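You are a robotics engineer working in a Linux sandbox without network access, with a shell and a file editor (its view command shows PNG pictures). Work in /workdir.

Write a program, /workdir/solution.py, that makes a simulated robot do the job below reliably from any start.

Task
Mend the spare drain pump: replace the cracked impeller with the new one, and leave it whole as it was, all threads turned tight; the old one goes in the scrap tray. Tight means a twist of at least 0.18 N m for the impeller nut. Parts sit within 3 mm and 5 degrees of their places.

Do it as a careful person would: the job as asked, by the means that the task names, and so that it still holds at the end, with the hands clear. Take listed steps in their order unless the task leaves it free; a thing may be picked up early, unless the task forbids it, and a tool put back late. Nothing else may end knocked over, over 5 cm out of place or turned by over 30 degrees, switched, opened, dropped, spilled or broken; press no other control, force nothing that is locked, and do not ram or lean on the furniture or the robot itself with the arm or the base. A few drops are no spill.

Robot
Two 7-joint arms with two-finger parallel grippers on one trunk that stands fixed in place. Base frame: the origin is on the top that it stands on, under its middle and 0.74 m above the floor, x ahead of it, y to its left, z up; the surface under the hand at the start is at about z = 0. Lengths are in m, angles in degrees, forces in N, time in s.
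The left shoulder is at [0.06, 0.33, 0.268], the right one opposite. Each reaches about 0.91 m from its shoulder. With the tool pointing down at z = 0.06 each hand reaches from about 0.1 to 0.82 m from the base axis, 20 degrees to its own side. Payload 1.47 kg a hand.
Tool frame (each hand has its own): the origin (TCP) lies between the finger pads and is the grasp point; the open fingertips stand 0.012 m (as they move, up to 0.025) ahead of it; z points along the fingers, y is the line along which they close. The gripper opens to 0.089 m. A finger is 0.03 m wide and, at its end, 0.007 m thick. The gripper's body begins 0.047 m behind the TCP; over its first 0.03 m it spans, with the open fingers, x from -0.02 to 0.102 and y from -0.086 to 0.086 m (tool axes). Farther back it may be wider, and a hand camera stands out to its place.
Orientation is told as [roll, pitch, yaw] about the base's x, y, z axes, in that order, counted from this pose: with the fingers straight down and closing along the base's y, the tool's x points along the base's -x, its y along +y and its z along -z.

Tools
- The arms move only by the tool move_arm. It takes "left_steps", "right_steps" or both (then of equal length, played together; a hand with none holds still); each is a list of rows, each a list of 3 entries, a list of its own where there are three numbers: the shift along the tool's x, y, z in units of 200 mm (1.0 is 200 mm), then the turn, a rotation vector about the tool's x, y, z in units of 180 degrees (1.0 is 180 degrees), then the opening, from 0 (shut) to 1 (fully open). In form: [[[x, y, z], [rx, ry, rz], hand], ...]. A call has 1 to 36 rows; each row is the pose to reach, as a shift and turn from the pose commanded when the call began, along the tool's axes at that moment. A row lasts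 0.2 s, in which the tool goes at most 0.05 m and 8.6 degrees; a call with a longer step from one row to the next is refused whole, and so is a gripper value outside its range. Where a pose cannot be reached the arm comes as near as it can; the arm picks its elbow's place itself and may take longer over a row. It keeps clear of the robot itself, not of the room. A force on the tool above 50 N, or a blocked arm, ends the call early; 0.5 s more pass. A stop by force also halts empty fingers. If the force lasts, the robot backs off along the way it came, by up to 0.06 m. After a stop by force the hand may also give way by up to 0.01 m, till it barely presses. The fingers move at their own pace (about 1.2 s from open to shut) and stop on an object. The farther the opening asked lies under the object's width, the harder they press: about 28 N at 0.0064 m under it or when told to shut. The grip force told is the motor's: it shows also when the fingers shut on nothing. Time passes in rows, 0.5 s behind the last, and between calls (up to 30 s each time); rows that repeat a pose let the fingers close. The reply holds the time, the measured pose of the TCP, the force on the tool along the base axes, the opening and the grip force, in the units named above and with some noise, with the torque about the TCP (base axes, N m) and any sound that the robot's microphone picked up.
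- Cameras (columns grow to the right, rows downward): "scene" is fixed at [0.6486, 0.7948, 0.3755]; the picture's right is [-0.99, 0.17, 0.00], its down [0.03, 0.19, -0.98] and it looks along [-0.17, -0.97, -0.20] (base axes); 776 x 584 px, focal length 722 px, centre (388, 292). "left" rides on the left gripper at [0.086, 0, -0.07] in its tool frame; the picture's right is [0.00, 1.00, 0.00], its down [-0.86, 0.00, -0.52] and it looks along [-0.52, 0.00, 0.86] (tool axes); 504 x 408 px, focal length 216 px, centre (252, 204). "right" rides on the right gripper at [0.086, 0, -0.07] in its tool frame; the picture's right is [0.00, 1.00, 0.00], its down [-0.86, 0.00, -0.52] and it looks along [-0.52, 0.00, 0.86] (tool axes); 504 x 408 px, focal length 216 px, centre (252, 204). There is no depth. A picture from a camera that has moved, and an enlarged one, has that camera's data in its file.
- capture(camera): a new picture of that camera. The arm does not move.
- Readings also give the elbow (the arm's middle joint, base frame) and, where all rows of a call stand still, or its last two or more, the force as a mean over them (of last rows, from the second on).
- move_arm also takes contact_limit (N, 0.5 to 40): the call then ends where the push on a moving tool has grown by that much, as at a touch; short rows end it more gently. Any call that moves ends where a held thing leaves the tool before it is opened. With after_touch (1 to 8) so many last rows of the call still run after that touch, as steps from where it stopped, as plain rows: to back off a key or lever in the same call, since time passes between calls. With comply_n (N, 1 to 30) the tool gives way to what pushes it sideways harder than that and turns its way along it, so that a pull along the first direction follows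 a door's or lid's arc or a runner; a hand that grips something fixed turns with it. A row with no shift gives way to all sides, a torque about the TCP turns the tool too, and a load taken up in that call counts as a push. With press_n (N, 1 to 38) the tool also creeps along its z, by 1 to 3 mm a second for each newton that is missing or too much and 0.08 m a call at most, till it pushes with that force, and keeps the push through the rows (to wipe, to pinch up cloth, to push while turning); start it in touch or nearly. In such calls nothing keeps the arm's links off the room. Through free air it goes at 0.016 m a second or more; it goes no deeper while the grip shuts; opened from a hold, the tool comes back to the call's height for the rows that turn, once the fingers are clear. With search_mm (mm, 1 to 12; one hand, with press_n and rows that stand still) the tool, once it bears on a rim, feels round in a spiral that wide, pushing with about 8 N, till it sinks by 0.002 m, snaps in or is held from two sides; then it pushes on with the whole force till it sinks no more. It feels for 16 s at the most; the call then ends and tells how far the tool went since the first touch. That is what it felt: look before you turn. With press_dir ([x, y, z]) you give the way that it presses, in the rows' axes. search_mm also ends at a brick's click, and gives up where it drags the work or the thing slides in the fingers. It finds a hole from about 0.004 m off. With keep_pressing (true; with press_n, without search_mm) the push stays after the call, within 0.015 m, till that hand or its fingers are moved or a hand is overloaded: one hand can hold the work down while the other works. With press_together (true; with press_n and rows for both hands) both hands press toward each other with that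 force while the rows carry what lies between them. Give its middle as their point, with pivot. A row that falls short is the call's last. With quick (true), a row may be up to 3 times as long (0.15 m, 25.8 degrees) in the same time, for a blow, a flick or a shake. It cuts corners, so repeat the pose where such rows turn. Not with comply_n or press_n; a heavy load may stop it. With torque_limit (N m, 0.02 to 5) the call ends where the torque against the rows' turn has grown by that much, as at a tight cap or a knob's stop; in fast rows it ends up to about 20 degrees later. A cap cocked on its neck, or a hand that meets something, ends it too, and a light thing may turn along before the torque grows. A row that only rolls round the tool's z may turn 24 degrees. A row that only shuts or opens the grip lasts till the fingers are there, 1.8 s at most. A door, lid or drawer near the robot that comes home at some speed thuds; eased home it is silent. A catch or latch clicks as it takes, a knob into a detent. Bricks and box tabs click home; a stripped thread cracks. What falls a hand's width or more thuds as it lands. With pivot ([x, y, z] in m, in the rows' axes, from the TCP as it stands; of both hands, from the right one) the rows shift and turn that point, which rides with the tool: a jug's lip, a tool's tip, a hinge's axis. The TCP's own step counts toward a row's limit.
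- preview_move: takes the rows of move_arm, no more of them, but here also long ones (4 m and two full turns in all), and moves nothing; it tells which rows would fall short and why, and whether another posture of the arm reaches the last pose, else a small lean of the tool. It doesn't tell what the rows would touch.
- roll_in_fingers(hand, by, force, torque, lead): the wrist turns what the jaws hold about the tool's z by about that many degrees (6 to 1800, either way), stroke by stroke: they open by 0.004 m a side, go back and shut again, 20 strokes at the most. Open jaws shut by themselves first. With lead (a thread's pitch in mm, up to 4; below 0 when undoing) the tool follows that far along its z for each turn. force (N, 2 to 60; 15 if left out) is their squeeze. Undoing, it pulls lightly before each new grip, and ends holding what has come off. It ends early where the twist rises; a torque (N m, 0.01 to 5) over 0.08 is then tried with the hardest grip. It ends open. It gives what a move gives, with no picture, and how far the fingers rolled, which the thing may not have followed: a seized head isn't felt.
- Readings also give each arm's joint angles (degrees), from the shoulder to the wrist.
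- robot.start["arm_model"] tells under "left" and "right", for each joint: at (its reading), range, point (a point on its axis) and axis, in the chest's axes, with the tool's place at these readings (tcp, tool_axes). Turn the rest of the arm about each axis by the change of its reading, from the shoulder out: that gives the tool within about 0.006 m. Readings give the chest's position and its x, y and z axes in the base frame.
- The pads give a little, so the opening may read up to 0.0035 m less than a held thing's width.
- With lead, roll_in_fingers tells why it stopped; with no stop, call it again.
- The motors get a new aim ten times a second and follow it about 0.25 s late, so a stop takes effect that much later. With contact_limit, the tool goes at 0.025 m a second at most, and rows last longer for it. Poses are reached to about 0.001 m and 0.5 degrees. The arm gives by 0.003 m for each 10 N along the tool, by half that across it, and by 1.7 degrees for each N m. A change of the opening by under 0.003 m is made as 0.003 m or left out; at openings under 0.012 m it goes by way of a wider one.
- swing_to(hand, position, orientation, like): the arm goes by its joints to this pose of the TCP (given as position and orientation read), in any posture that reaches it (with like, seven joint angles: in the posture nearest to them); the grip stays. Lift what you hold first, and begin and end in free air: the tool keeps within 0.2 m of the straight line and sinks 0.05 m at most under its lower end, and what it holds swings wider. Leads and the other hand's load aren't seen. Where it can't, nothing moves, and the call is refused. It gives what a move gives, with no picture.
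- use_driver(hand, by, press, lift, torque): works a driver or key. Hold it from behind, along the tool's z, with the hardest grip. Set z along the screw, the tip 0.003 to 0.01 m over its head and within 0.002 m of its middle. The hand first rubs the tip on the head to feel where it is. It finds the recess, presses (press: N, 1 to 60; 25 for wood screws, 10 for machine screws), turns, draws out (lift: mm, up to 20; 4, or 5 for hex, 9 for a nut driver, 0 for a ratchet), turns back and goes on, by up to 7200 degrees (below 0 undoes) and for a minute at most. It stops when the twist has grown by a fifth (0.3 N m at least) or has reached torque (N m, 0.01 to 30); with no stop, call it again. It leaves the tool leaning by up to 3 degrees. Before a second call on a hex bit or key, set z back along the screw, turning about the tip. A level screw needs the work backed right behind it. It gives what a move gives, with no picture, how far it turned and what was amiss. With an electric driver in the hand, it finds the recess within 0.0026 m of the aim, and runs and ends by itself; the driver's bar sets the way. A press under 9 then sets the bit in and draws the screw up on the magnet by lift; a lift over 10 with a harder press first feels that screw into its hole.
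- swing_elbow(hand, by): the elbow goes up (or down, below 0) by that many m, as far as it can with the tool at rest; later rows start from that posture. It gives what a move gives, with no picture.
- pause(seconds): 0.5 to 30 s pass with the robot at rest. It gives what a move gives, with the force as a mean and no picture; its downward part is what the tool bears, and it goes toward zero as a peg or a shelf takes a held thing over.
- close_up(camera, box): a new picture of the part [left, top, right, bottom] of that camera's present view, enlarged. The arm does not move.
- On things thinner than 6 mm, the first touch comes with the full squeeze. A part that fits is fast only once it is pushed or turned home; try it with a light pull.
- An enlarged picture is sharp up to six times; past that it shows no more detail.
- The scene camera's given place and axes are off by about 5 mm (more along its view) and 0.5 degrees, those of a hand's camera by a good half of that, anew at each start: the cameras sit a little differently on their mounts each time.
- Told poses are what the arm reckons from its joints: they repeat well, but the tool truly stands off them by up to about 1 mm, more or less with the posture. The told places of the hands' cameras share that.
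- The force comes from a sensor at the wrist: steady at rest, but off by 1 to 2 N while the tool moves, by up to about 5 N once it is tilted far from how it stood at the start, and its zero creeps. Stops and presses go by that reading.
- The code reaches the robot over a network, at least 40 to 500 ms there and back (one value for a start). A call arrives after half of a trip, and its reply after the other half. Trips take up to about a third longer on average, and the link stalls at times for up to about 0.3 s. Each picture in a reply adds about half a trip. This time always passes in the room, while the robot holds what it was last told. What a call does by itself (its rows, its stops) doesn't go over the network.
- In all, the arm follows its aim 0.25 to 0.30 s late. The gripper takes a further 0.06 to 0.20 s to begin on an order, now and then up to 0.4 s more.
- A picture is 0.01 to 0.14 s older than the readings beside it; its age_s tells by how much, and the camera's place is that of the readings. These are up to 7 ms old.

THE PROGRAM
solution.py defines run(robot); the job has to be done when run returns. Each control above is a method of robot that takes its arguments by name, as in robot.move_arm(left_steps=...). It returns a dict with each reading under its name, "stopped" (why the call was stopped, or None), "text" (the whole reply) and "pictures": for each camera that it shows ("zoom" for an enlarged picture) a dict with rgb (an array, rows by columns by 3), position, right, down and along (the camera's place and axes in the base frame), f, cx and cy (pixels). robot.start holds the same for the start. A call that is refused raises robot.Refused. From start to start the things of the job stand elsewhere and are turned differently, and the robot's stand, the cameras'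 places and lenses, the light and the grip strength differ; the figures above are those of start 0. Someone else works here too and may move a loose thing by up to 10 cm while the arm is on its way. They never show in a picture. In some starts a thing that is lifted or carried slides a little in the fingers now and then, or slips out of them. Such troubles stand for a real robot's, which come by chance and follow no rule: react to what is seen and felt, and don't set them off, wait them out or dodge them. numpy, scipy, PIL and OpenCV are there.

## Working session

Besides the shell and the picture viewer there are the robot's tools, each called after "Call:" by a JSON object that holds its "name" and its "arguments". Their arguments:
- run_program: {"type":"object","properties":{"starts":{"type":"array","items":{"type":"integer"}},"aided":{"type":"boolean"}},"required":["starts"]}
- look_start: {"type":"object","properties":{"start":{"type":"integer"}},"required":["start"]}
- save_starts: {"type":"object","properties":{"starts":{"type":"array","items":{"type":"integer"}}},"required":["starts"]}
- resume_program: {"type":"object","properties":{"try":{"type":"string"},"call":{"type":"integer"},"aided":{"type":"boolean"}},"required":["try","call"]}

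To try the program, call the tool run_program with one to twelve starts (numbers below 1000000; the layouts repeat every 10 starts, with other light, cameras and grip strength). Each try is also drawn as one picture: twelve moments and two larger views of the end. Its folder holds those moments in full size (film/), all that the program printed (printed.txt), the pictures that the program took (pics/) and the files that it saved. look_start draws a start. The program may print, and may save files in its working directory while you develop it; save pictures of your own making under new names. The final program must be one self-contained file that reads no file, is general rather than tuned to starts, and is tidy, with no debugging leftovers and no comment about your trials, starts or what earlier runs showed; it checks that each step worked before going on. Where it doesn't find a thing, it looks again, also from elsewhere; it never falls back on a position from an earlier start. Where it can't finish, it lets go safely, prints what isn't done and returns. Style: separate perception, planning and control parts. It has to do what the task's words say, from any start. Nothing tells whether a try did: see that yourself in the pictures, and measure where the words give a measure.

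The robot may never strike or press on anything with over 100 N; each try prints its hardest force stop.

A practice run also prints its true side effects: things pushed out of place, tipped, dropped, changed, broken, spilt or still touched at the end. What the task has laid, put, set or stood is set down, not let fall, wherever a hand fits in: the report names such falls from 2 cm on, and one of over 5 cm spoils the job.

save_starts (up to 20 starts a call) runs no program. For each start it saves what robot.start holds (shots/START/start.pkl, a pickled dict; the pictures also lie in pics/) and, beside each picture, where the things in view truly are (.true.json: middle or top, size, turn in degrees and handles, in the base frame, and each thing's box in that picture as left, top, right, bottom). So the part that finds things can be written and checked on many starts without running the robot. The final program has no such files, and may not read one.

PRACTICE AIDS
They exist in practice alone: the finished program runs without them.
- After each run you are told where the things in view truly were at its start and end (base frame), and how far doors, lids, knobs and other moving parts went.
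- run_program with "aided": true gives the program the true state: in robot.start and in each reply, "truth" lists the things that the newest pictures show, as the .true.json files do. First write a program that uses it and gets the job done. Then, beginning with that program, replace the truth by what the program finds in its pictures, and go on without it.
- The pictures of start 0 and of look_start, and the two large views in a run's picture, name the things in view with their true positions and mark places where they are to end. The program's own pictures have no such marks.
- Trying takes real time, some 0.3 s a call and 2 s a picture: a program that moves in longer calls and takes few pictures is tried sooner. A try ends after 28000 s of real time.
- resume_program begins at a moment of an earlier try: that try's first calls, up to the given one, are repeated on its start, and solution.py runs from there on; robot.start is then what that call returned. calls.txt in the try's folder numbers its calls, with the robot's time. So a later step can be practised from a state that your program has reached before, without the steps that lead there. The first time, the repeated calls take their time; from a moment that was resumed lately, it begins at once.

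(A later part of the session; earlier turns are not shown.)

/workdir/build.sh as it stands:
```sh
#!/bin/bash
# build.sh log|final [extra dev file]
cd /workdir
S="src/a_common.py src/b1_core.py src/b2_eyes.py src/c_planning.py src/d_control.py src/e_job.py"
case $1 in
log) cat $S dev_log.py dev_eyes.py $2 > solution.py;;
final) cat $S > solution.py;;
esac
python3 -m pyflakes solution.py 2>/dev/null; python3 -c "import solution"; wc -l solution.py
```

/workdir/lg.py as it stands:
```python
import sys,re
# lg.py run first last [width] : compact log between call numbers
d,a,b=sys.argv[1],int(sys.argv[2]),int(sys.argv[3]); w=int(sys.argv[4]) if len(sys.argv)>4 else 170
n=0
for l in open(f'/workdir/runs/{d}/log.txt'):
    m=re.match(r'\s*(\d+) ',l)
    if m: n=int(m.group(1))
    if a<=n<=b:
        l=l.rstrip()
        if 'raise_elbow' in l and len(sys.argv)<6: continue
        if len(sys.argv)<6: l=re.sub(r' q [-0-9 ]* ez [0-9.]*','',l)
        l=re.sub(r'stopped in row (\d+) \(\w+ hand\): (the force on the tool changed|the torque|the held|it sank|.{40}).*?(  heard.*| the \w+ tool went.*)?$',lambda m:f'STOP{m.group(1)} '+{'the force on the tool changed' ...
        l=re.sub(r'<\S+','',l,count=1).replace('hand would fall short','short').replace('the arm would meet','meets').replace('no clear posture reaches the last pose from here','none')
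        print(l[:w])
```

```bash
cd /workdir && cat dev_torture.py dev_log.py dev_eyes.py; cat src/d_control.py
```

```text
# ---- practice only: let parts go on their way, to exercise the recovery
DROPS = _DROPS_
_travel, _go = Job.travel, Arm.go


def _drop_travel(job, poses, above=HOVER, opening=None):
    if not hasattr(job, 'rng'):
        job.rng = np.random.default_rng(int(job.robot.start['pictures']['scene']['rgb'].sum()))
        job.todo = DROPS(job.rng); job.carries = {}
        print('!! plan', {k.name: v for k, v in job.todo.items()})
    part = job.hold and job.hold.part
    if part in job.todo and len(poses):
        job.carries[part] = job.carries.get(part, 0) + 1
        if job.carries[part] >= job.todo[part][0]:
            want = job.todo.pop(part)[1]
            def go(*stops, **kw):
                arm = job.arm; del arm.go
                steps = arm.steps(stops)
                d = np.array([np.linalg.norm(p[:2] - job.bench.pump[:2]) for p, _ in steps]); k = int(np.argmin(np.abs(d - want)))
                print(f'!! drop {part.name} d {d[k]:.2f} z {steps[k][0][2]:.2f}')
                steps = [(p, o if i <= k else part.width + 0.03) for i, (p, o) in enumerate(steps) if i <= k or i <= k + 5 and p[2] >= steps[k][0][2] - 0.02]
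                steps.append((steps[-1][0], part.width + 0.03))
                for lot in arm.calls(steps):
                    arm.take_in(job.robot.move_arm(**{f"{arm.side}_steps": arm.rows(lot)}), lot, False)
                return False
            job.arm.go = go
    return _travel(job, poses, above, opening)


Job.travel = _drop_travel


# ---------------------------------------------------------------- development only
import pickle as _pickle, time as _time, sys as _sys
np.set_printoptions(precision=4, suppress=True, linewidth=200)


class Logged:
    def __init__(s, robot):
        s._r = robot; s.start = robot.start; s.Refused = robot.Refused; s.n = 0; s.truth = robot.start.get('truth'); s.time = 0

    def __getattr__(s, name):
        f = getattr(s._r, name)
        def call(**kw):
            fr = _sys._getframe(1); who = []
            while fr and len(who) < 3:
                if fr.f_code.co_name not in ('go', 'attempt', 'run', '_run', '<listcomp>', 'picture', 'look', 'look_at', 'wrapped', '<module>'): who.append(fr.f_code.co_name)
                fr = fr.f_back
            who = '<'.join(who[:3])
            try:
                r = f(**kw)
            except s.Refused as e:
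                print('   REFUSED', name, who, str(e)[:200]); raise
            s.n += 1
            if r.get('pictures'):
                s.truth = r.get('truth')
                for p in r['pictures'].values(): p['truth'] = r.get('truth'); p['n'] = s.n
                return r
            if name == 'preview_move':
                if 'every row' not in r['text']: print(f'{s.n:3d} preview', r['text'][:230].replace('\n', ' '))
                return r
            hands = [kw['hand']] if 'hand' in kw else [h for h in ('left', 'right') if h + '_steps' in kw]
            extra = [l[:150] for l in r['text'].split('\n') if not l.startswith(('left_', 'right_', 'chest', 'time_s', 'stopped in', 'stops so', 'truth')) and 'joints allow' not in l]
            opts = {k: v for k, v in kw.items() if not k.endswith('_steps') and k not in ('hand', 'position', 'orientation', 'like', 'by')}
            for h in hands:
                print(f"{s.n:3d} {r.get('time_s')} {h[0]} {who}", len(kw.get(h + '_steps', [])), *[f'{k[:7]}={v}' for k, v in opts.items()],
                      'p', *r[h + '_position'], 'o', *r[h + '_orientation'], 'F', *r[h + '_wrist_force'], 'Tz', r[h + '_ft_torque'][2], 'w', r[h + '_opening'], 'g', r[h + '_finger_force'],
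                      'q', *[round(a) for a in r[h + '_joint angles']], 'ez', round(r[h + '_elbow'][2], 2), '|', (r['stopped'] or '')[:110], *extra)
            s.time = r.get('time_s')
            return r
        return call


_VIEWS = []
_plain_run = run
_plain_attempt = Job.attempt


def _attempt(self, step):
    print(f'=== {step.__name__} call {self.robot.n} t {self.robot.time}')
    return _plain_attempt(self, step)


Job.attempt = _attempt


def run(robot):
    import io, contextlib, traceback
    buf = io.StringIO(); logged = Logged(robot)
    try:
        with contextlib.redirect_stdout(buf):
            try:
                _plain_run(logged)
            except Exception:
                traceback.print_exc(file=buf); print('Trouble: CRASH', traceback.format_exc()[-300:])
    finally:
        _pickle.dump(_VIEWS, open('views.pkl', 'wb'))
        open('log.txt', 'w').write(buf.getvalue())
        step = last = n = ''
        for line in buf.getvalue().split('\n'):
            if line.startswith('==='): step = line.split()[1]
            if line[:4].strip().isdigit(): n = line.split()[0]
            if line.startswith(('Trouble', 'Not done', 'The pump', '!!')) and line != last: print(step, n, line[:330]); last = line

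NAMES = {STRAINER: 'pump strainer', PLATE: 'inlet plate', NUT: 'impeller nut', OLD_IMPELLER: 'cracked impeller', NEW_IMPELLER: 'new impeller'}
_Eyes, _best_of, _SUP = Eyes, best_of, [0]


def best_of(votes, least):
    _SUP[0] = round(max([v[0] for v in votes] + [0]), 2)
    return _best_of(votes, least)


def _thing(part, view):
    return next((t for t in view.rec.get('truth') or [] if t['name'] == NAMES[part.upright]), None)


def _true(part, view):
    t = _thing(part, view)
    return t and (t['centre'], t['tilt'])


def _cmp(part, view, p):
    t = _thing(part, view)
    if t is None or p is None: return f'true {_true(part, view)}'
    c = np.array(t['centre']) - np.append(0.0045 * heading(t['yaw'] - 90.0) * (part is PLATE), 0)
    return f"err {np.round((p[:3] + stance(p)[:, 2] * part.height / 2 - c) * 1000, 1)} {wrap(p[3] - t['yaw'] + 90, part.period):.1f} tilt {t['tilt']}"


class Eyes(_Eyes):
    def view(s, picture, side, frame, opening):
        v = super().view(picture, side, frame, opening)
        v.rec = {k: x for k, x in picture.items() if k != 'rgb'}
        v.rec.update(side=side, frame=frame, opening=opening, asked=[], mount=s.mounts[side].copy()); _VIEWS.append(v.rec)
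        return v

    def survey(s, views):
        for v in views: v.rec['asked'].append(('survey',))
        ok = super().survey(views); b = s.bench
        print('      bench', ok, b.pump, b.tray, b.leaflet, b.places.get(NEW_IMPELLER))
        return ok

    def find_tray(s, view):
        view.rec['asked'].append(('tray',)); super().find_tray(view); print('      tray', s.bench.tray, _SUP)

    def sight_pump(s, part, views):
        for v in views: v.rec['asked'].append(('sight', part.name))
        super().sight_pump(part, views)
        print('      sight', s.bench.pump, s.mounts[views[0].side], _cmp(part, views[0], s.bench.places[part]))

    def suspects(s, part, view):
        view.rec['asked'].append(('locate', part.name, None)); view.rec['bench'] = _pickle.dumps({k: v for k, v in vars(s.bench).items() if k not in ('room', 'places')})
        r = super().suspects(part, view); print('      suspects', part.name, *r[:3], 'true', _true(part, view)); return r

    def measure(s, ways, view, guess):
        view.rec['asked'].append(('measure', ways[0].name, guess.copy(), len(ways))); view.rec['bench'] = _pickle.dumps({k: v for k, v in vars(s.bench).items() if k not in ('room', 'places')})
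        r = sup, (way, p) = super().measure(ways, view, guess); view.rec['result'] = (sup, way.name, p.copy())
        print('      measure', way.name, p, round(sup, 2), _cmp(way, view, p)); return r

    def in_hand(s, hold, view):
        view.rec['asked'].append(('in_hand', hold.part.name, hold.offset, hold.yaw, hold.lean))
        h = super().in_hand(hold, view)
        p = h and np.append(view.frame[0] + view.frame[1] @ h.offset, h.yaw + bearing(view.frame[1][:, 1]) - 90)
        print('      hold', *([h.offset, round(h.yaw, 1), round(h.lean, 1), 'change', h.offset - hold.offset, round(h.yaw - hold.yaw, 1)] if h else [None]), _SUP, _cmp(hold.part, view, p))
        return h


# ======================================================================================
# Control: one arm
# ======================================================================================

ROW_LIMIT = 36
FAST, SLOW, CREEP = 0.045, 0.004, 0.0015     # m to a row
GIVE = np.array([0.00015, 0.00015, 0.0003])  # m that the arm gives for each N


class Arm:
    """Moves an arm through poses in the base frame and keeps its latest readings."""

    def __init__(self, robot, side):
        self.robot = robot
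        self.side = side
        self.reading = robot.start
        self.heard = ""
        self.tare()
        self.opening = self.width
        self.aim = self.frame()
        self.pose = np.zeros(5)
        self.pose = self.measured() * [1, 1, 1, 1, 0]

    def note(self, reading):
        self.reading = {**self.reading, **reading}
        self.heard += "".join(line for line in reading["text"].splitlines() if line.startswith("heard"))
        return reading

    def read(self, name):
        return np.array(self.reading[f"{self.side}_{name}"])

    @property
    def width(self):
        return float(self.read("opening"))

    @property
    def force(self):
        return self.read("wrist_force") - self.zero[:3]

    @property
    def twist(self):
        return float(self.read("ft_torque")[2] - self.zero[5])

    def tare(self):
        """Take what the wrist feels now, in free air, as no load."""
        self.zero = np.append(self.read("wrist_force"), self.read("ft_torque"))

    def holds(self, part):
        return part.is_held_at(self.width) and "left the tool" not in (self.reading["stopped"] or "")

    def frame(self):
        """The tool's position and axes, as read."""
        axes = Rotation.from_euler("xyz", self.read("orientation"), degrees=True).as_matrix() @ FINGERS_DOWN
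        return self.read("position"), axes

    def measured(self):
        position, axes = self.frame()
        yaw = self.pose[3] + wrap(bearing(axes[:, 1]) - 90 - self.pose[3])
        level = tool_axes([0, 0, 0, yaw, 0])
        return np.array([*position, yaw, np.degrees(np.arctan2(axes[:, 2] @ level[:, 0], axes[:, 2] @ level[:, 2]))])

    def steps(self, stops, step=FAST, angle=None):
        """(pose, opening) for each row. A stop is a pose, or an opening; till the first pose the hand stays as it is."""
        pose, opening, steps, moving = self.pose, self.opening, [], False
        for stop in stops:
            if np.isscalar(stop):
                opening = stop
                steps.append((pose if moving else None, opening))
                continue
            change = stop - pose
            if moving and not change.any():
                continue
            rolls = np.abs(change[:3]).max() < 1e-9 and pose[4] == stop[4] == 0
            count = int(np.ceil(max(np.linalg.norm(change[:3]) / step,
                                    np.hypot(*change[3:]) / (angle or (23.5 if rolls else 7.5)), 1)))
            steps += [(pose + change * k / count, opening) for k in range(0 if rolls and not moving else 1, count + 1)]
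            pose, moving = stop, True
        return steps

    def rows(self, steps):
        """The rows of one call: shifts and turns from the pose that the arm now aims at."""
        position, axes = self.aim
        rows, last = [], np.zeros(3)
        for pose, opening in steps:
            shift = vector = np.zeros(3)
            if pose is not None:
                shift = axes.T @ (pose[:3] - position) / 0.2
                vector = Rotation.from_matrix(axes.T @ tool_axes(pose)).as_rotvec() / np.pi
                if np.linalg.norm(vector - last) > 1:
                    vector = vector - 2 * vector / np.linalg.norm(vector)
            last = vector
            rows.append([shift.tolist(), vector.tolist(), float(np.clip(opening / FULL_OPENING, 0, 1))])
        return rows

    def calls(self, steps):
        """The steps in lots that fit one call and turn the hand by less than a whole turn."""
        lot, start = [], self.pose
        for pose, opening in steps:
            if len(lot) == ROW_LIMIT or (pose is not None and abs(pose[3] - start[3]) > 270):
                yield lot
                lot, start = [(self.pose, self.opening)], self.pose
            lot.append((pose, opening))
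        yield lot

    def take_in(self, reading, steps, pressed):
        """Note the reply to a call, and where the arm aims after it; true if all of its rows were done."""
        stopped = self.note(reading)["stopped"] or "out of reach" * ("out of reach" in reading["text"])
        position, axes = self.frame()
        has_moved = steps[-1][0] is not None
        steps = [(self.pose if pose is None else pose, opening) for pose, opening in steps]
        yaw = self.measured()[3]
        self.pose, self.opening = steps[-1] if not stopped else min(
            steps[::-1], key=lambda step: np.linalg.norm(step[0][:3] - position) + 1e-4 * abs(wrap(step[0][3] - yaw)))
        if "row's line" in stopped:
            self.pose = moved(self.pose, z=position[2] - self.pose[2])
        elif stopped or pressed:
            self.aim = position - self.force * GIVE * (not stopped), axes
            off = self.measured() - self.pose
            self.pose = self.pose + np.where(np.abs(off) > [0.001, 0.001, 0.0, 0.5, 1.0], off, 0.0)
            return not stopped
        aim = (self.pose[:3], tool_axes(self.pose)) if has_moved else self.aim
        share = 0.4 if not stopped and np.linalg.norm(self.force) < 2.5 and abs(self.twist) < 0.06 else 0.0
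        off = Rotation.from_matrix(axes @ aim[1].T).as_rotvec()
        self.aim = aim[0] + share * (position - aim[0]), Rotation.from_rotvec(share * off).as_matrix() @ aim[1]
        return not stopped

    def go(self, *stops, step=FAST, angle=None, **options):
        """Go through the stops; false if something ended the move early."""
        for steps in self.calls(self.steps(stops, step, angle)):
            reading = self.robot.move_arm(**{f"{self.side}_steps": self.rows(steps)}, **options)
            if not self.take_in(reading, steps, "press_n" in options):
                return False
        return True

    def feel(self):
        self.note(self.robot.pause(seconds=0.5))

    def relax(self):
        """Stop pushing on whatever the hand bears on."""
        for _ in range(3):
            if np.linalg.norm(self.force) > 4.0:
                self.go(np.append(self.measured()[:3], self.pose[3:]), step=SLOW)

    def can_reach(self, poses):
        steps = [(pose, self.opening) for pose in between([self.pose, *poses], 0.2, 90.0)[1:]]
        try:
            return "every row is in reach" in self.robot.preview_move(**{f"{self.side}_steps": self.rows(steps)})["text"]
        except self.robot.Refused:
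            return False

    def swing(self, pose, joints, roll=0.0):
        """Go to a pose by the joints, in the posture nearest to the given one."""
        orientation = Rotation.from_matrix(tool_axes(pose, roll) @ FINGERS_DOWN).as_euler("xyz", degrees=True)
        self.reading = self.robot.swing_to(hand=self.side, position=pose[:3].tolist(),
                                           orientation=orientation.tolist(), like=[float(q) for q in joints])
        self.aim, self.pose = self.frame(), pose
        self.pose = self.measured() * [1, 1, 1, 1, 0]

    def nudge(self, opening, ahead=0.0, roll=0.0, **options):
        """Set the opening, then go along the fingers or roll about them; false if something ended the move early."""
        count = int(np.ceil(max(abs(ahead) / 0.01, abs(roll) / 12, 8 * ("comply_n" in options))))
        rows = [[[0.0, 0.0, share * ahead / 0.2], [0.0, 0.0, share * roll / 180], opening / FULL_OPENING]
                for share in np.linspace(0, 1, count + 1).tolist()]
        self.opening = opening
        return not self.note(self.robot.move_arm(**{f"{self.side}_steps": rows}, **options))["stopped"]

    def roll_wrist(self, angle):
        """Turn the last joint alone, so that the arm sweeps over nothing."""
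        joints = self.read("joint angles") + np.append(np.zeros(6), angle)
        self.swing(moved(self.pose, yaw=angle * HANDEDNESS[self.side]), joints)

    def raise_elbow(self):
        """Bring the elbow back up if it has wandered to a side."""
        reach = self.read("position")[:2] - SHOULDERS[self.side]
        if abs(heading(bearing(reach) + 90) @ (self.read("elbow")[:2] - SHOULDERS[self.side])) > 0.08:
            self.reading = self.robot.swing_elbow(hand=self.side, by=0.3)

    def picture(self, point=None, radius=None):
        """The hand camera's whole view, or a close-up of the ball round a point."""
        frame = None if point is None else close_up_frame(self.measured(), point, radius)
        if frame:
            return self.note(self.robot.close_up(camera=self.side, box=frame))["pictures"]["zoom"]
        return self.note(self.robot.capture(camera=self.side))["pictures"][self.side]


def close_up_frame(pose, point, radius):
    """The part of a hand camera's picture that holds the ball round a point, if that is worth enlarging."""
    seen = turn("y", 31.0) @ (tool_axes(pose).T @ (point[:3] - pose[:3]) - [0.086, 0.0, -0.07])
    if seen[2] < radius:
        return None
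    size = np.array([504.0, 408.0])
    middle = size / 2 + 216.0 * np.array([seen[1], -seen[0]]) / seen[2]
    half = np.maximum(216.0 * radius / seen[2], 36.0) * size / size[1]
    if half[1] > 180:
        return None
    middle = np.clip(middle, half, size - half)
    return [int(v) for v in (*np.ceil(middle - half), *np.floor(middle + half))]
```

```bash
cd /workdir && grep DROPS dev_t.py | head -2; ./build.sh log dev_t.py
```

```text
DROPS = lambda rng: {NUT:(int(rng.integers(1,3)),rng.uniform(.055,.08))}
        job.todo = DROPS(job.rng); job.carries = {}
1976 solution.py
```

Call:
{"name": "run_program", "arguments": {"starts": [56,58], "aided": true}}

```text
start 56: the program ran to its end; ended at 845 s after 361 calls; force stops 0; side effects: none; picture: runs/032_start56/film.png
truly, at the start (base frame, m): new impeller middle [0.012, -0.179, 0.012], turned 174.0 degrees; pump strainer middle [0.13, 0.08, 0.168], turned -90.0 degrees; scrap tray inside top [0.178, -0.15, 0.004], turned -123.0 degrees; drain pump leaflet middle [0.436, -0.176, 0.133], turned -99.0 degrees
truly, at the end (base frame, m): new impeller middle [0.13, 0.081, 0.137], turned -90.0 degrees; inlet plate middle [0.125, 0.08, 0.155], turned -89.0 degrees; impeller nut middle [0.13, 0.08, 0.157], turned 9.0 degrees; pump strainer middle [0.13, 0.08, 0.168], turned -89.0 degrees; cracked impeller middle [0.178, -0.15, 0.016], turned -61.0 degrees; scrap tray inside top [0.178, -0.15, 0.004], turned -123.0 degrees
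sight_strainer 15 !! plan {'impeller nut': (1, 0.07902414922751458)}
nut_off 104 !! drop impeller nut d 0.08 z 0.23
nut_off 108 Trouble: the impeller nut slipped from the fingers.
fit_strainer 339 Trouble: the strainer does not go in.
withdraw 361 The pump is mended.

start 58: the program ran to its end; ended at 475 s after 254 calls; force stops 0; side effects: none; picture: runs/032_start58/film.png
truly, at the start (base frame, m): new impeller middle [0.08, -0.2, 0.012], turned -50.0 degrees; pump strainer middle [0.13, 0.03, 0.168], turned -90.0 degrees; scrap tray inside top [0.257, -0.187, 0.004], turned -121.0 degrees; drain pump leaflet middle [0.476, -0.176, 0.133], turned -93.0 degrees; scrap tray middle [0.257, -0.187, 0.014], turned -121.0 degrees
truly, at the end (base frame, m): new impeller middle [0.13, 0.03, 0.137], turned 87.0 degrees; inlet plate middle [0.125, 0.03, 0.155], turned -90.0 degrees; impeller nut middle [0.13, 0.03, 0.157], turned -90.0 degrees; pump strainer middle [0.13, 0.03, 0.168], turned -90.0 degrees; cracked impeller middle [0.256, -0.187, 0.016], turned -77.0 degrees; scrap tray inside top [0.257, -0.187, 0.004], turned -121.0 degrees
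sight_strainer 15 !! plan {'impeller nut': (2, 0.06403814940494573)}
fit_nut 155 !! drop impeller nut d 0.07 z 0.22
fit_nut 159 Trouble: the impeller nut slipped from the fingers.
withdraw 254 The pump is mended.
```

```bash
cd /workdir && python3 lg.py 032_start56 300 361 210
```

```text
301 711.6 l bring 1 p 0.1302 0.0807 0.1992 o 0.0 0.0 73.3 F 0.5 0.0 -0.1 Tz 0.01 w 0.0428 g 26.7 |
302 716.5 l lower 20 contact=4 p 0.1296 0.0802 0.1746 o 0.1 0.0 73.4 F 0.0 1.0 0.7 Tz -0.01 w 0.0428 g 26.5 | STOP20 touch
303 718.2 l fit 4 press_n=8 p 0.1296 0.0795 0.1743 o 0.0 0.0 73.2 F -1.3 4.0 6.9 Tz -0.18 w 0.0428 g 26.1 |
304 719.5 l relax 1 p 0.1297 0.0803 0.1745 o 0.0 0.0 73.5 F 0.9 -0.2 2.2 Tz 0.02 w 0.0428 g 25.7 |
305 721.8 l release 3 p 0.1298 0.081 0.233 o -0.1 0.1 73.5 F -0.3 -0.2 0.2 Tz 0.0 w 0.066 g 0.0 |
      measure inlet plate [  0.1296   0.0804   0.142  178.1261] 0.82 err [ 0.1  0.3 -0.5] -2.9 tilt 0
=== fit_strainer call 306 t 721.8
308 729.1 l travel 18 p 0.3296 0.1651 0.1161 o 0.2 -0.3 148.6 F -0.2 0.1 0.4 Tz 0.0 w 0.0887 g 0.1 |
      measure strainer [  0.3296   0.1641   0.     223.2363] 0.86 err [-0.4  0.1  0. ] 0.2 tilt 0
310 732.2 l grip 3 p 0.3298 0.164 0.0816 o -0.1 0.0 148.6 F -0.4 0.1 0.5 Tz 0.01 w 0.062 g 0.0 |
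311 735.2 l grip 6 contact=5 p 0.3295 0.1639 0.058 o -0.1 0.0 148.6 F -0.3 0.4 0.4 Tz 0.0 w 0.062 g 0.1 |
312 737.6 l grip 1 p 0.3297 0.1649 0.0581 o 0.0 0.0 148.5 F -0.3 0.3 0.6 Tz 0.0 w 0.0391 g 27.3 |
313 739.3 l lift 4 p 0.3302 0.1644 0.0741 o 0.0 0.0 148.6 F -0.2 0.1 -0.8 Tz -0.01 w 0.0391 g 26.7 |
314 740.5 l lift 1 p 0.3297 0.1647 0.0984 o 0.0 0.0 148.5 F -0.3 0.0 -0.9 Tz 0.0 w 0.0391 g 26.9 |
      hold [ 0.0005 -0.      0.0573] 74.7 0.0 change [ 0.0005 -0.     -0.0008] -0.0 [np.float64(0.8)] err [ 0.2 -0.6  1.1] 0.2 tilt 0
317 744.9 l travel 10 p 0.1287 0.0807 0.258 o 0.0 -0.2 105.3 F 0.1 0.4 -1.0 Tz -0.01 w 0.0391 g 27.4 |
      hold [ 0.0006 -0.      0.0575] 74.7 0.0 change [0.0001 0.     0.0003] 0.0 [np.float64(0.7)] err [-0.2  0.3  0.5] -0.0 tilt 0
319 746.9 l bring 1 p 0.1297 0.081 0.2332 o 0.0 0.2 105.5 F -0.1 -0.1 -0.6 Tz 0.0 w 0.0384 g 25.4 |
320 752.2 l lower 25 contact=4 p 0.1298 0.0805 0.206 o 0.0 0.1 105.5 F -0.4 0.6 0.9 Tz 0.0 w 0.0384 g 24.9 | STOP22 touch
321 759.2 l wiggle 22 press_n=6 torque_=0.15 p 0.1299 0.0804 0.206 o 0.0 0.1 105.1 F -1.4 2.8 5.0 Tz -0.04 w 0.0384 g 24.9 |
322 760.9 l lower 6 contact=4 p 0.1294 0.0807 0.206 o 0.0 0.1 105.2 F -0.3 0.6 0.9 Tz 0.0 w 0.0384 g 25.3 | STOP4 touch
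323 766.3 l feel_round 2 press_n=8 search_=4 p 0.1303 0.0811 0.2062 o 0.3 0.4 105.8 F -1.7 -0.2 -0.1 Tz 0.01 w 0.0384 g 25.1 | STOP2 it sank the left tool went since the first touch: [0.0011, 0.0008, 0.0003]
324 767.5 l feel_round 1 p 0.1302 0.0808 0.2061 o 0.1 0.1 105.8 F -1.6 -0.6 -0.2 Tz 0.0 w 0.0384 g 25.1 |
325 769.1 l lower 6 contact=4 p 0.1302 0.0806 0.2061 o 0.0 0.1 105.8 F -0.8 0.7 0.9 Tz 0.01 w 0.0384 g 24.9 | STOP3 touch
326 779.3 l wiggle 36 press_n=6 torque_=0.15 p 0.1305 0.0806 0.2061 o 0.0 0.2 99.6 F -2.4 0.2 4.3 Tz -0.02 w 0.0384 g 25.2 |
327 780.9 l wiggle 7 press_n=6 torque_=0.15 p 0.1302 0.0804 0.2061 o 0.0 0.1 100.8 F -0.4 0.8 1.0 Tz 0.01 w 0.0384 g 25.4 | STOP3 torque
328 782.5 l lower 6 contact=4 p 0.1301 0.0803 0.2061 o 0.0 0.1 100.7 F -0.3 0.7 0.7 Tz 0.0 w 0.0384 g 25.3 | STOP3 touch
329 787.7 l feel_round 2 press_n=8 search_=4 p 0.1291 0.0823 0.207 o -0.4 1.3 101.5 F -0.1 -1.6 0.6 Tz 0.01 w 0.0384 g 25.1 | STOP2 it sank the left tool went since the first touch: [-0.0009, 0.002, 0.001]
330 789.1 l feel_round 2 p 0.1297 0.0813 0.2062 o 0.0 0.1 101.5 F 0.9 -2.0 -1.2 Tz 0.0 w 0.0384 g 24.9 |
331 790.8 l lower 7 contact=4 p 0.1298 0.0811 0.2059 o 0.0 0.0 101.5 F 0.0 0.1 0.6 Tz 0.0 w 0.0384 g 25.3 | STOP3 touch
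332 792.5 l lift 4 p 0.1295 0.0818 0.2217 o 0.1 0.0 101.5 F -0.1 0.2 -0.8 Tz -0.01 w 0.0384 g 25.5 |
333 793.7 l lift 1 p 0.1298 0.0817 0.2655 o 0.1 -0.1 101.5 F -0.2 0.0 -1.1 Tz 0.0 w 0.0384 g 24.9 |
335 798.5 l travel 14 p 0.3298 0.1654 0.1178 o -0.1 0.1 148.6 F -0.4 0.4 -0.7 Tz 0.0 w 0.0381 g 24.2 |
      hold [0.0008 0.     0.0626] 74.7 0.0 change [0.0002 0.     0.0051] -0.0 [np.float64(0.78)] err [0.6 0.  0.2] -2.7 tilt 0
337 800.4 l set_down 1 p 0.3296 0.1652 0.0814 o 0.0 0.1 148.5 F -0.6 0.4 -0.8 Tz 0.0 w 0.0381 g 24.0 |
338 802.7 l lower 8 contact=4 p 0.3295 0.1652 0.0633 o 0.0 0.2 148.5 F -0.1 0.3 0.0 Tz 0.03 w 0.0381 g 24.5 | STOP7 touch
339 804.7 l release 3 p 0.3291 0.1655 0.1236 o 0.0 0.3 148.5 F -0.2 -0.1 0.1 Tz -0.01 w 0.0623 g 0.1 |
Trouble: the strainer does not go in.
341 808.2 l travel 6 p 0.3299 0.165 0.1178 o 0.1 -0.4 148.5 F -0.2 0.3 0.3 Tz 0.0 w 0.0887 g 0.2 |
      measure strainer [  0.3299   0.1648   0.     225.1217] 0.85 err [-0.1 -0.2 -0. ] -0.9 tilt 0
343 811.2 l grip 3 p 0.3297 0.1651 0.0819 o 0.0 0.2 148.5 F -0.3 0.5 0.3 Tz 0.0 w 0.062 g 0.0 |
344 813.4 l grip 6 contact=5 p 0.3303 0.1645 0.0584 o 0.0 0.3 148.5 F -0.3 0.1 0.4 Tz 0.0 w 0.062 g 0.0 |
345 815.2 l grip 1 p 0.3304 0.1646 0.0584 o 0.0 -0.2 148.5 F 0.0 0.2 0.4 Tz 0.01 w 0.0387 g 27.6 |
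346 817.0 l lift 4 p 0.3305 0.1646 0.0745 o 0.1 -0.1 148.5 F 0.0 0.2 -1.0 Tz 0.0 w 0.0387 g 27.9 |
347 818.3 l lift 1 p 0.3291 0.1656 0.0977 o 0.0 -0.1 148.9 F 0.1 0.2 -0.9 Tz 0.0 w 0.0387 g 27.8 |
      hold [0.0007 0.     0.057 ] 76.5 0.0 change [ 0.0007  0.     -0.0011] -0.0 [np.float64(0.79)] err [0.6 0.3 0.7] -1.6 tilt 0
350 822.8 l travel 12 p 0.1291 0.0798 0.2572 o -0.2 -0.2 103.7 F 0.0 0.6 -1.1 Tz 0.0 w 0.0387 g 27.6 |
      hold [ 0.0002 -0.      0.0575] 76.5 0.0 change [-0.0005 -0.      0.0005] -0.0 [np.float64(0.71)] err [ 0.3 -0.1  0.7] -1.8 tilt 0
352 824.8 l bring 1 p 0.1296 0.0797 0.233 o -0.2 -0.2 103.3 F -0.3 0.0 -0.7 Tz 0.0 w 0.0387 g 27.6 |
353 830.7 l lower 25 contact=4 p 0.13 0.0797 0.2034 o 0.1 0.0 103.3 F -0.4 0.3 0.7 Tz 0.0 w 0.0387 g 27.7 | STOP24 touch
354 833.0 l fit_strainer 7 press_n=22 p 0.1302 0.0792 0.2032 o 0.0 0.2 103.4 F -0.4 10.1 21.0 Tz 0.0 w 0.0387 g 28.2 |
355 835.4 l fit_strainer 7 press_n=30 p 0.13 0.08 0.2021 o -0.1 0.4 103.3 F -1.1 13.1 29.5 Tz -0.01 w 0.0387 g 27.9 |  heard: snap
356 836.6 l relax 1 p 0.13 0.08 0.2021 o -0.1 0.4 103.3 F 0.8 -4.9 6.6 Tz -0.22 w 0.0387 g 27.8 |
357 838.0 l relax 2 p 0.13 0.08 0.2021 o -0.1 0.4 103.3 F 0.9 -4.6 6.7 Tz -0.22 w 0.0387 g 27.6 |
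358 839.3 l relax 2 p 0.13 0.08 0.2021 o -0.1 0.4 103.4 F 0.8 -4.6 6.7 Tz -0.23 w 0.0387 g 27.7 |
359 841.7 l release 3 p 0.1293 0.0826 0.2578 o 0.1 -0.4 103.7 F 0.0 0.0 0.4 Tz 0.0 w 0.062 g 0.1 |
      measure strainer [  0.13     0.0799   0.144  182.2832] 0.8 err [-0.  -0.1 -0. ] 1.3 tilt 0
=== withdraw call 360 t 841.7
361 844.9 l withdraw 5 p 0.1296 0.0808 0.3971 o 0.2 -0.2 103.4 F 0.0 0.5 -0.1 Tz 0.0 w 0.0887 g 0.0 |
The pump is mended.
```

```bash
cd /workdir && python3 lg.py 032_start56 104 200 170 | cut -c1-170 | grep -v "regrip\|is_nut_held" | head -120
```

```text
104 237.9 l lift 1 p 0.1304 0.0808 0.2318 o -0.2 -0.2 -134.1 F -0.1 0.4 -0.3 Tz 0.0 w 0.0251 g 28.2 |
      hold [-0.0002 -0.      0.0268] 74.5 0.0 change [-0.0002 -0.     -0.0013] -0.0 [np.float64(0.87)] err [ 0.1 -0.3  1.5] -0.6 tilt 0
!! drop impeller nut d 0.08 z 0.23
107 243.1 l travel 9 p 0.2709 0.014 0.231 o -0.2 -0.1 -176.4 F -0.5 0.5 -0.1 Tz -0.01 w 0.0564 g 0.0 |  heard: thud
108 245.2 l check_grip 2 p 0.2698 0.0156 0.2717 o 0.3 0.1 -176.3 F -0.1 0.5 -0.2 Tz -0.01 w 0.0887 g 0.1 |
Trouble: the impeller nut slipped from the fingers.
      suspects impeller nut [0.232 0.032 0.003 0.   ] [-0.048 -0.588  0.003  0.   ] [ 0.056 -0.52   0.003  0.   ] true ([0.234, 0.03, 0.008], 0)
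      measure impeller nut [  0.2339   0.0308   0.     258.1924] 0.81 err [-0.1  0.8 -0.5] -14.8 tilt 0
=== scrap_impeller call 110 t 245.2
112 255.4 l travel 16 p 0.1288 0.0819 0.2251 o 0.0 0.0 105.8 F -0.2 0.5 -0.1 Tz 0.0 w 0.0887 g 0.0 |
      measure cracked impeller [  0.1299   0.0795   0.125  179.9494] 0.75 err [-0.1 -0.5  0. ] -0.1 tilt 0
115 259.9 l grip 3 p 0.1297 0.0802 0.1894 o 0.0 -0.1 105.4 F -0.3 0.6 0.3 Tz -0.01 w 0.0484 g 0.1 |
116 262.1 l grip 6 contact=5 p 0.1292 0.0801 0.1663 o 0.0 -0.1 105.4 F -0.5 0.7 0.2 Tz -0.01 w 0.0484 g 0.1 |
117 263.9 l grip 1 p 0.1296 0.08 0.1666 o -0.1 0.0 105.7 F 1.0 0.9 0.4 Tz -0.01 w 0.0267 g 27.1 |
118 266.0 l lift 5 p 0.1296 0.08 0.182 o 0.0 0.0 105.7 F -0.2 0.2 -0.5 Tz -0.01 w 0.0267 g 27.7 |
119 267.2 l lift 1 p 0.1297 0.0801 0.206 o 0.0 0.0 105.7 F -0.2 0.2 0.0 Tz -0.01 w 0.0267 g 27.7 |
      hold [0.0005 0.     0.0412] 82.7 0.0 change [ 0.0005 -0.      0.0004] 8.4 [np.float64(0.54)] err [-0.2 -0.4  0.8] 7.4 tilt 0
122 271.4 l travel 9 p 0.1745 -0.1473 0.1655 o 0.1 0.0 133.4 F -0.3 0.6 -0.3 Tz 0.0 w 0.0267 g 28.4 |
      tray [  0.1775  -0.1495   0.     147.2416] [np.float64(0.66)]
125 274.9 l travel 6 p 0.1769 -0.1493 0.1053 o 0.1 -0.1 133.9 F -0.2 0.5 0.0 Tz 0.0 w 0.0267 g 27.8 |
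      hold [ 0.0008 -0.      0.0411] 74.3 0.0 change [ 0.0003 -0.     -0.0001] -8.4 [np.float64(0.65)] err [ 0.3 -0.9  1.2] -0.8 tilt 0
127 277.0 l set_down 1 p 0.1772 -0.1492 0.0627 o 0.1 -0.2 133.9 F -0.3 0.4 -0.7 Tz 0.0 w 0.0267 g 27.7 |
128 279.4 l lower 8 contact=4 p 0.1776 -0.1496 0.0455 o -0.1 0.3 133.9 F -0.6 0.1 0.5 Tz 0.0 w 0.0267 g 27.6 | STOP7 touch
129 281.4 l release 3 p 0.1773 -0.1482 0.1055 o -0.1 0.3 133.9 F -0.2 0.2 -0.1 Tz 0.0 w 0.0484 g 0.0 |
      suspects cracked impeller [ 0.178  -0.1501  0.0038 29.3173] [-0.0868 -0.2397  0.0022  0.0518] [ 0.1821 -0.1614  0.003   0.4285] true ([0.178, -0.15, 0.016], 0)
      measure cracked impeller [  0.178   -0.1502   0.004  209.4387] 0.73 err [ 0.  -0.2  0. ] 0.4 tilt 0
=== fit_impeller call 131 t 281.4
133 291.0 l travel 21 p 0.0081 -0.1768 0.1004 o 0.1 0.0 4.0 F -0.2 0.3 0.2 Tz 0.0 w 0.0883 g 0.1 |
      measure new impeller [ 0.0119 -0.1791  0.     83.795 ] 0.85 err [-0.1 -0.1  0. ] -0.2 tilt 0
136 296.1 l grip 3 p 0.0118 -0.1789 0.0645 o 0.1 0.1 4.1 F -0.7 0.3 0.0 Tz 0.0 w 0.0484 g 0.1 |
137 298.3 l grip 6 contact=5 p 0.0118 -0.1796 0.0412 o 0.1 0.1 4.1 F -0.5 0.4 0.3 Tz 0.0 w 0.0484 g 0.0 |
138 300.1 l grip 1 p 0.012 -0.1794 0.0409 o 0.1 0.1 4.1 F -0.4 0.4 0.3 Tz -0.01 w 0.026 g 28.1 |
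139 301.9 l lift 4 p 0.0121 -0.1787 0.0574 o 0.0 0.1 4.1 F -0.2 0.3 -0.3 Tz -0.01 w 0.026 g 28.0 |
140 303.1 l lift 1 p 0.012 -0.1789 0.0804 o 0.1 0.1 4.1 F -0.1 0.2 -0.5 Tz -0.01 w 0.026 g 28.2 |
      hold [ 0.0004 -0.      0.0405] 80.0 0.0 change [ 0.0004  0.     -0.0003] 0.4 [np.float64(0.67)] err [-0.4  0.1  0.9] 0.1 tilt 0
143 308.9 l travel 18 p 0.1285 0.0813 0.2322 o -0.2 0.5 100.1 F -0.2 0.5 -0.3 Tz -0.01 w 0.0245 g 28.1 |
      hold [0.0003 0.     0.0406] 91.3 0.0 change [-0.0001  0.      0.0001] 11.3 [np.float64(0.69)] err [-0.3 -0.8  0.6] 0.3 tilt 0
146 312.6 l bring 2 p 0.1295 0.0807 0.2071 o 0.2 0.1 88.8 F -0.1 0.4 -0.1 Tz 0.0 w 0.0245 g 27.9 |
147 317.8 l lower 31 contact=4 p 0.1296 0.0798 0.18 o -0.2 -0.1 89.0 F 0.2 -1.0 -0.8 Tz 0.0 w 0.0245 g 27.8 | STOP21 touch
148 323.6 l wiggle 22 press_n=6 torque_=0.15 p 0.1297 0.0798 0.1663 o -0.4 0.1 88.7 F 1.3 0.4 6.1 Tz -0.01 w 0.0245 g 27.9 |
149 325.4 l lower 4 contact=4 p 0.1299 0.0801 0.1662 o -0.1 0.1 88.8 F 2.0 -2.0 -0.2 Tz 0.0 w 0.0245 g 28.5 | STOP4 touch
150 327.2 l fit 4 press_n=8 p 0.1298 0.08 0.1662 o -0.1 0.1 88.8 F 1.0 1.5 8.5 Tz 0.02 w 0.0245 g 28.2 |
151 328.6 l relax 1 p 0.13 0.0801 0.1662 o 0.1 0.2 88.8 F 1.8 -1.8 1.6 Tz 0.01 w 0.0245 g 27.6 |
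152 330.8 l release 3 p 0.1295 0.0813 0.2251 o 0.3 -0.2 88.7 F -0.2 0.2 -0.1 Tz -0.01 w 0.0484 g 0.0 |
      measure new impeller [  0.1295   0.08     0.125  179.6682] 0.82 err [-0.5 -1.   0. ] -0.3 tilt 0
=== fit_nut call 153 t 330.8
155 338.7 l travel 21 p 0.2602 0.0319 0.087 o -0.2 -18.3 -179.8 F -0.3 0.0 0.2 Tz -0.01 w 0.0883 g 0.1 |
      measure impeller nut [  0.2331   0.0303   0.     258.1925] 0.87 err [-0.9  0.3 -0.5] -14.8 tilt 0
157 345.6 l grip 3 p 0.2479 0.0306 0.0531 o -0.2 -18.2 -179.9 F -0.3 0.2 0.2 Tz 0.02 w 0.0484 g 0.1 |
158 348.1 l grip 7 contact=5 p 0.2408 0.031 0.0305 o -0.2 -18.2 -179.9 F -0.2 -0.1 0.3 Tz -0.01 w 0.0484 g 0.0 |
159 349.8 l grip 1 p 0.2415 0.0303 0.0315 o 0.0 -18.2 -179.9 F -0.9 0.7 4.4 Tz -0.02 w 0.026 g 28.2 |
160 351.8 l lift 5 p 0.2415 0.0304 0.047 o -0.1 -18.1 -179.9 F -0.2 0.4 -0.6 Tz 0.0 w 0.026 g 27.6 |
161 353.1 l lift 1 p 0.2488 0.0307 0.07 o 0.0 -18.1 -179.9 F -0.1 0.2 0.4 Tz 0.0 w 0.0257 g 0.7 |
      hold None [np.float64(0.0)] true ([0.238, -0.005, 0.008], 180)
164 358.0 l check_grip 2 p 0.2483 0.0311 0.1095 o 0.2 -17.8 -179.8 F -0.4 0.3 0.0 Tz 0.0 w 0.0887 g 0.0 |
Trouble: the impeller nut slipped from the fingers.
      suspects impeller nut [0.24  0.    0.003 0.   ] [ 0.256 -0.004  0.003  0.   ] [ 0.224 -0.004  0.003  0.   ] true ([0.238, -0.005, 0.008], 180)
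      measure upturned nut [  0.2371  -0.0057   0.     258.191 ] 0.89 err [-0.9 -0.7 -0.5] 12.2 tilt 180
168 366.1 l travel 4 p 0.2606 -0.0073 0.0858 o 0.2 -18.0 177.8 F -0.4 0.4 0.5 Tz 0.01 w 0.0887 g 0.0 |
      measure upturned nut [  0.2368  -0.0056   0.     258.1862] 0.89 err [-1.2 -0.6 -0.5] 12.2 tilt 180
170 373.1 l grip 3 p 0.2492 -0.0055 0.052 o -0.1 -17.9 177.9 F -0.3 -0.1 0.5 Tz -0.01 w 0.0477 g 0.1 |
171 375.2 l grip 6 contact=5 p 0.2426 -0.0061 0.029 o 0.0 -17.8 177.9 F -0.1 0.3 0.4 Tz 0.01 w 0.0477 g 0.1 |
172 377.0 l grip 1 p 0.2427 -0.0061 0.0292 o 0.0 -17.8 177.9 F -0.1 0.0 0.5 Tz 0.01 w 0.0257 g 28.1 |
173 378.8 l lift 4 p 0.2413 -0.0058 0.0453 o 0.0 -17.8 177.9 F -0.1 -0.1 -0.4 Tz -0.01 w 0.0257 g 27.7 |
174 380.0 l lift 1 p 0.2496 -0.0063 0.0681 o 0.0 -17.9 177.9 F -0.4 0.3 0.0 Tz 0.0 w 0.0257 g 28.5 |
176 388.9 l travel 24 p 0.5225 0.1402 0.0584 o 0.5 54.0 31.5 F -0.9 -0.1 -1.0 Tz 0.06 w 0.0257 g 28.0 |
177 390.3 l set_down 2 p 0.4812 0.1151 0.0425 o -0.1 54.2 30.6 F -1.1 0.4 -0.5 Tz 0.12 w 0.0257 g 27.9 |
178 392.6 l lower 8 contact=4 p 0.4816 0.1143 0.027 o 0.0 54.3 30.6 F -1.1 0.1 -0.1 Tz 0.07 w 0.0257 g 28.0 | STOP6 touch
179 394.5 l release 3 p 0.5225 0.1394 0.0618 o 0.1 54.3 30.7 F -1.2 -0.2 -0.7 Tz 0.06 w 0.0477 g 0.1 |
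181 399.5 l travel 10 p 0.4658 0.1054 0.092 o 0.0 0.1 31.1 F -0.2 0.1 0.2 Tz 0.01 w 0.0883 g 0.1 |
      measure nut on its side [ 0.4715  0.0986  0.     30.9262] 0.77 err [-1.5 -0.4  0. ] 179.9 tilt 90
183 404.3 l grip 3 p 0.472 0.0987 0.0554 o 0.0 0.2 31.1 F -0.3 0.4 0.2 Tz -0.01 w 0.0484 g 0.0 |
184 406.5 l grip 6 contact=5 p 0.4716 0.0984 0.0317 o 0.0 0.2 31.1 F -0.3 0.3 0.0 Tz 0.0 w 0.0484 g 0.0 |
185 408.5 l grip 1 p 0.4716 0.0985 0.0319 o 0.0 0.2 31.1 F -0.4 0.2 0.0 Tz 0.0 w 0.0257 g 28.3 |
186 410.3 l lift 4 p 0.4713 0.0987 0.0471 o 0.3 -0.2 30.6 F -0.2 0.3 -0.2 Tz 0.0 w 0.0257 g 28.1 |
187 411.5 l lift 1 p 0.4706 0.099 0.0717 o -0.3 -0.1 31.1 F -0.1 0.3 -0.3 Tz 0.01 w 0.0257 g 28.2 |
189 417.2 l travel 9 p 0.5248 0.1322 0.0718 o -0.1 41.7 31.7 F -0.8 0.1 -1.0 Tz 0.06 w 0.0257 g 28.0 |
190 418.7 l set_down 2 p 0.4903 0.1114 0.0448 o 0.0 41.9 31.7 F -0.9 0.5 -0.7 Tz 0.09 w 0.0257 g 27.6 |
191 421.0 l lower 8 contact=4 p 0.4905 0.1115 0.0289 o 0.0 41.9 31.7 F -0.9 0.3 0.4 Tz 0.06 w 0.0257 g 28.3 | STOP7 touch
192 423.4 l release 3 p 0.5243 0.1329 0.0736 o 0.0 41.9 31.8 F -0.9 -0.1 -0.5 Tz 0.05 w 0.0484 g 0.1 |
194 427.4 l travel 6 p 0.4993 0.117 0.0931 o 0.0 12.0 31.6 F -0.6 0.3 0.0 Tz 0.02 w 0.0883 g 0.0 |
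      measure impeller nut [ 0.4905  0.1145  0.     31.8203] 0.87 err [-0.5 -0.5 -0.5] 90.8 tilt 0
197 440.0 l travel 28 p 0.4909 0.1138 0.0879 o -0.1 -0.1 -146.6 F -0.2 0.4 0.3 Tz 0.0 w 0.0883 g 0.0 |
      measure impeller nut [ 0.4901  0.1146  0.     31.8177] 0.96 err [-0.9 -0.4 -0.5] 90.8 tilt 0
199 446.7 l grip 3 p 0.4898 0.1147 0.0522 o -0.1 -0.1 -146.7 F -0.1 0.3 0.3 Tz 0.0 w 0.0484 g 0.1 |
200 448.9 l grip 6 contact=5 p 0.4899 0.1141 0.0282 o -0.1 -0.1 -146.7 F -0.4 0.4 0.3 Tz 0.01 w 0.0484 g 0.0 |
```

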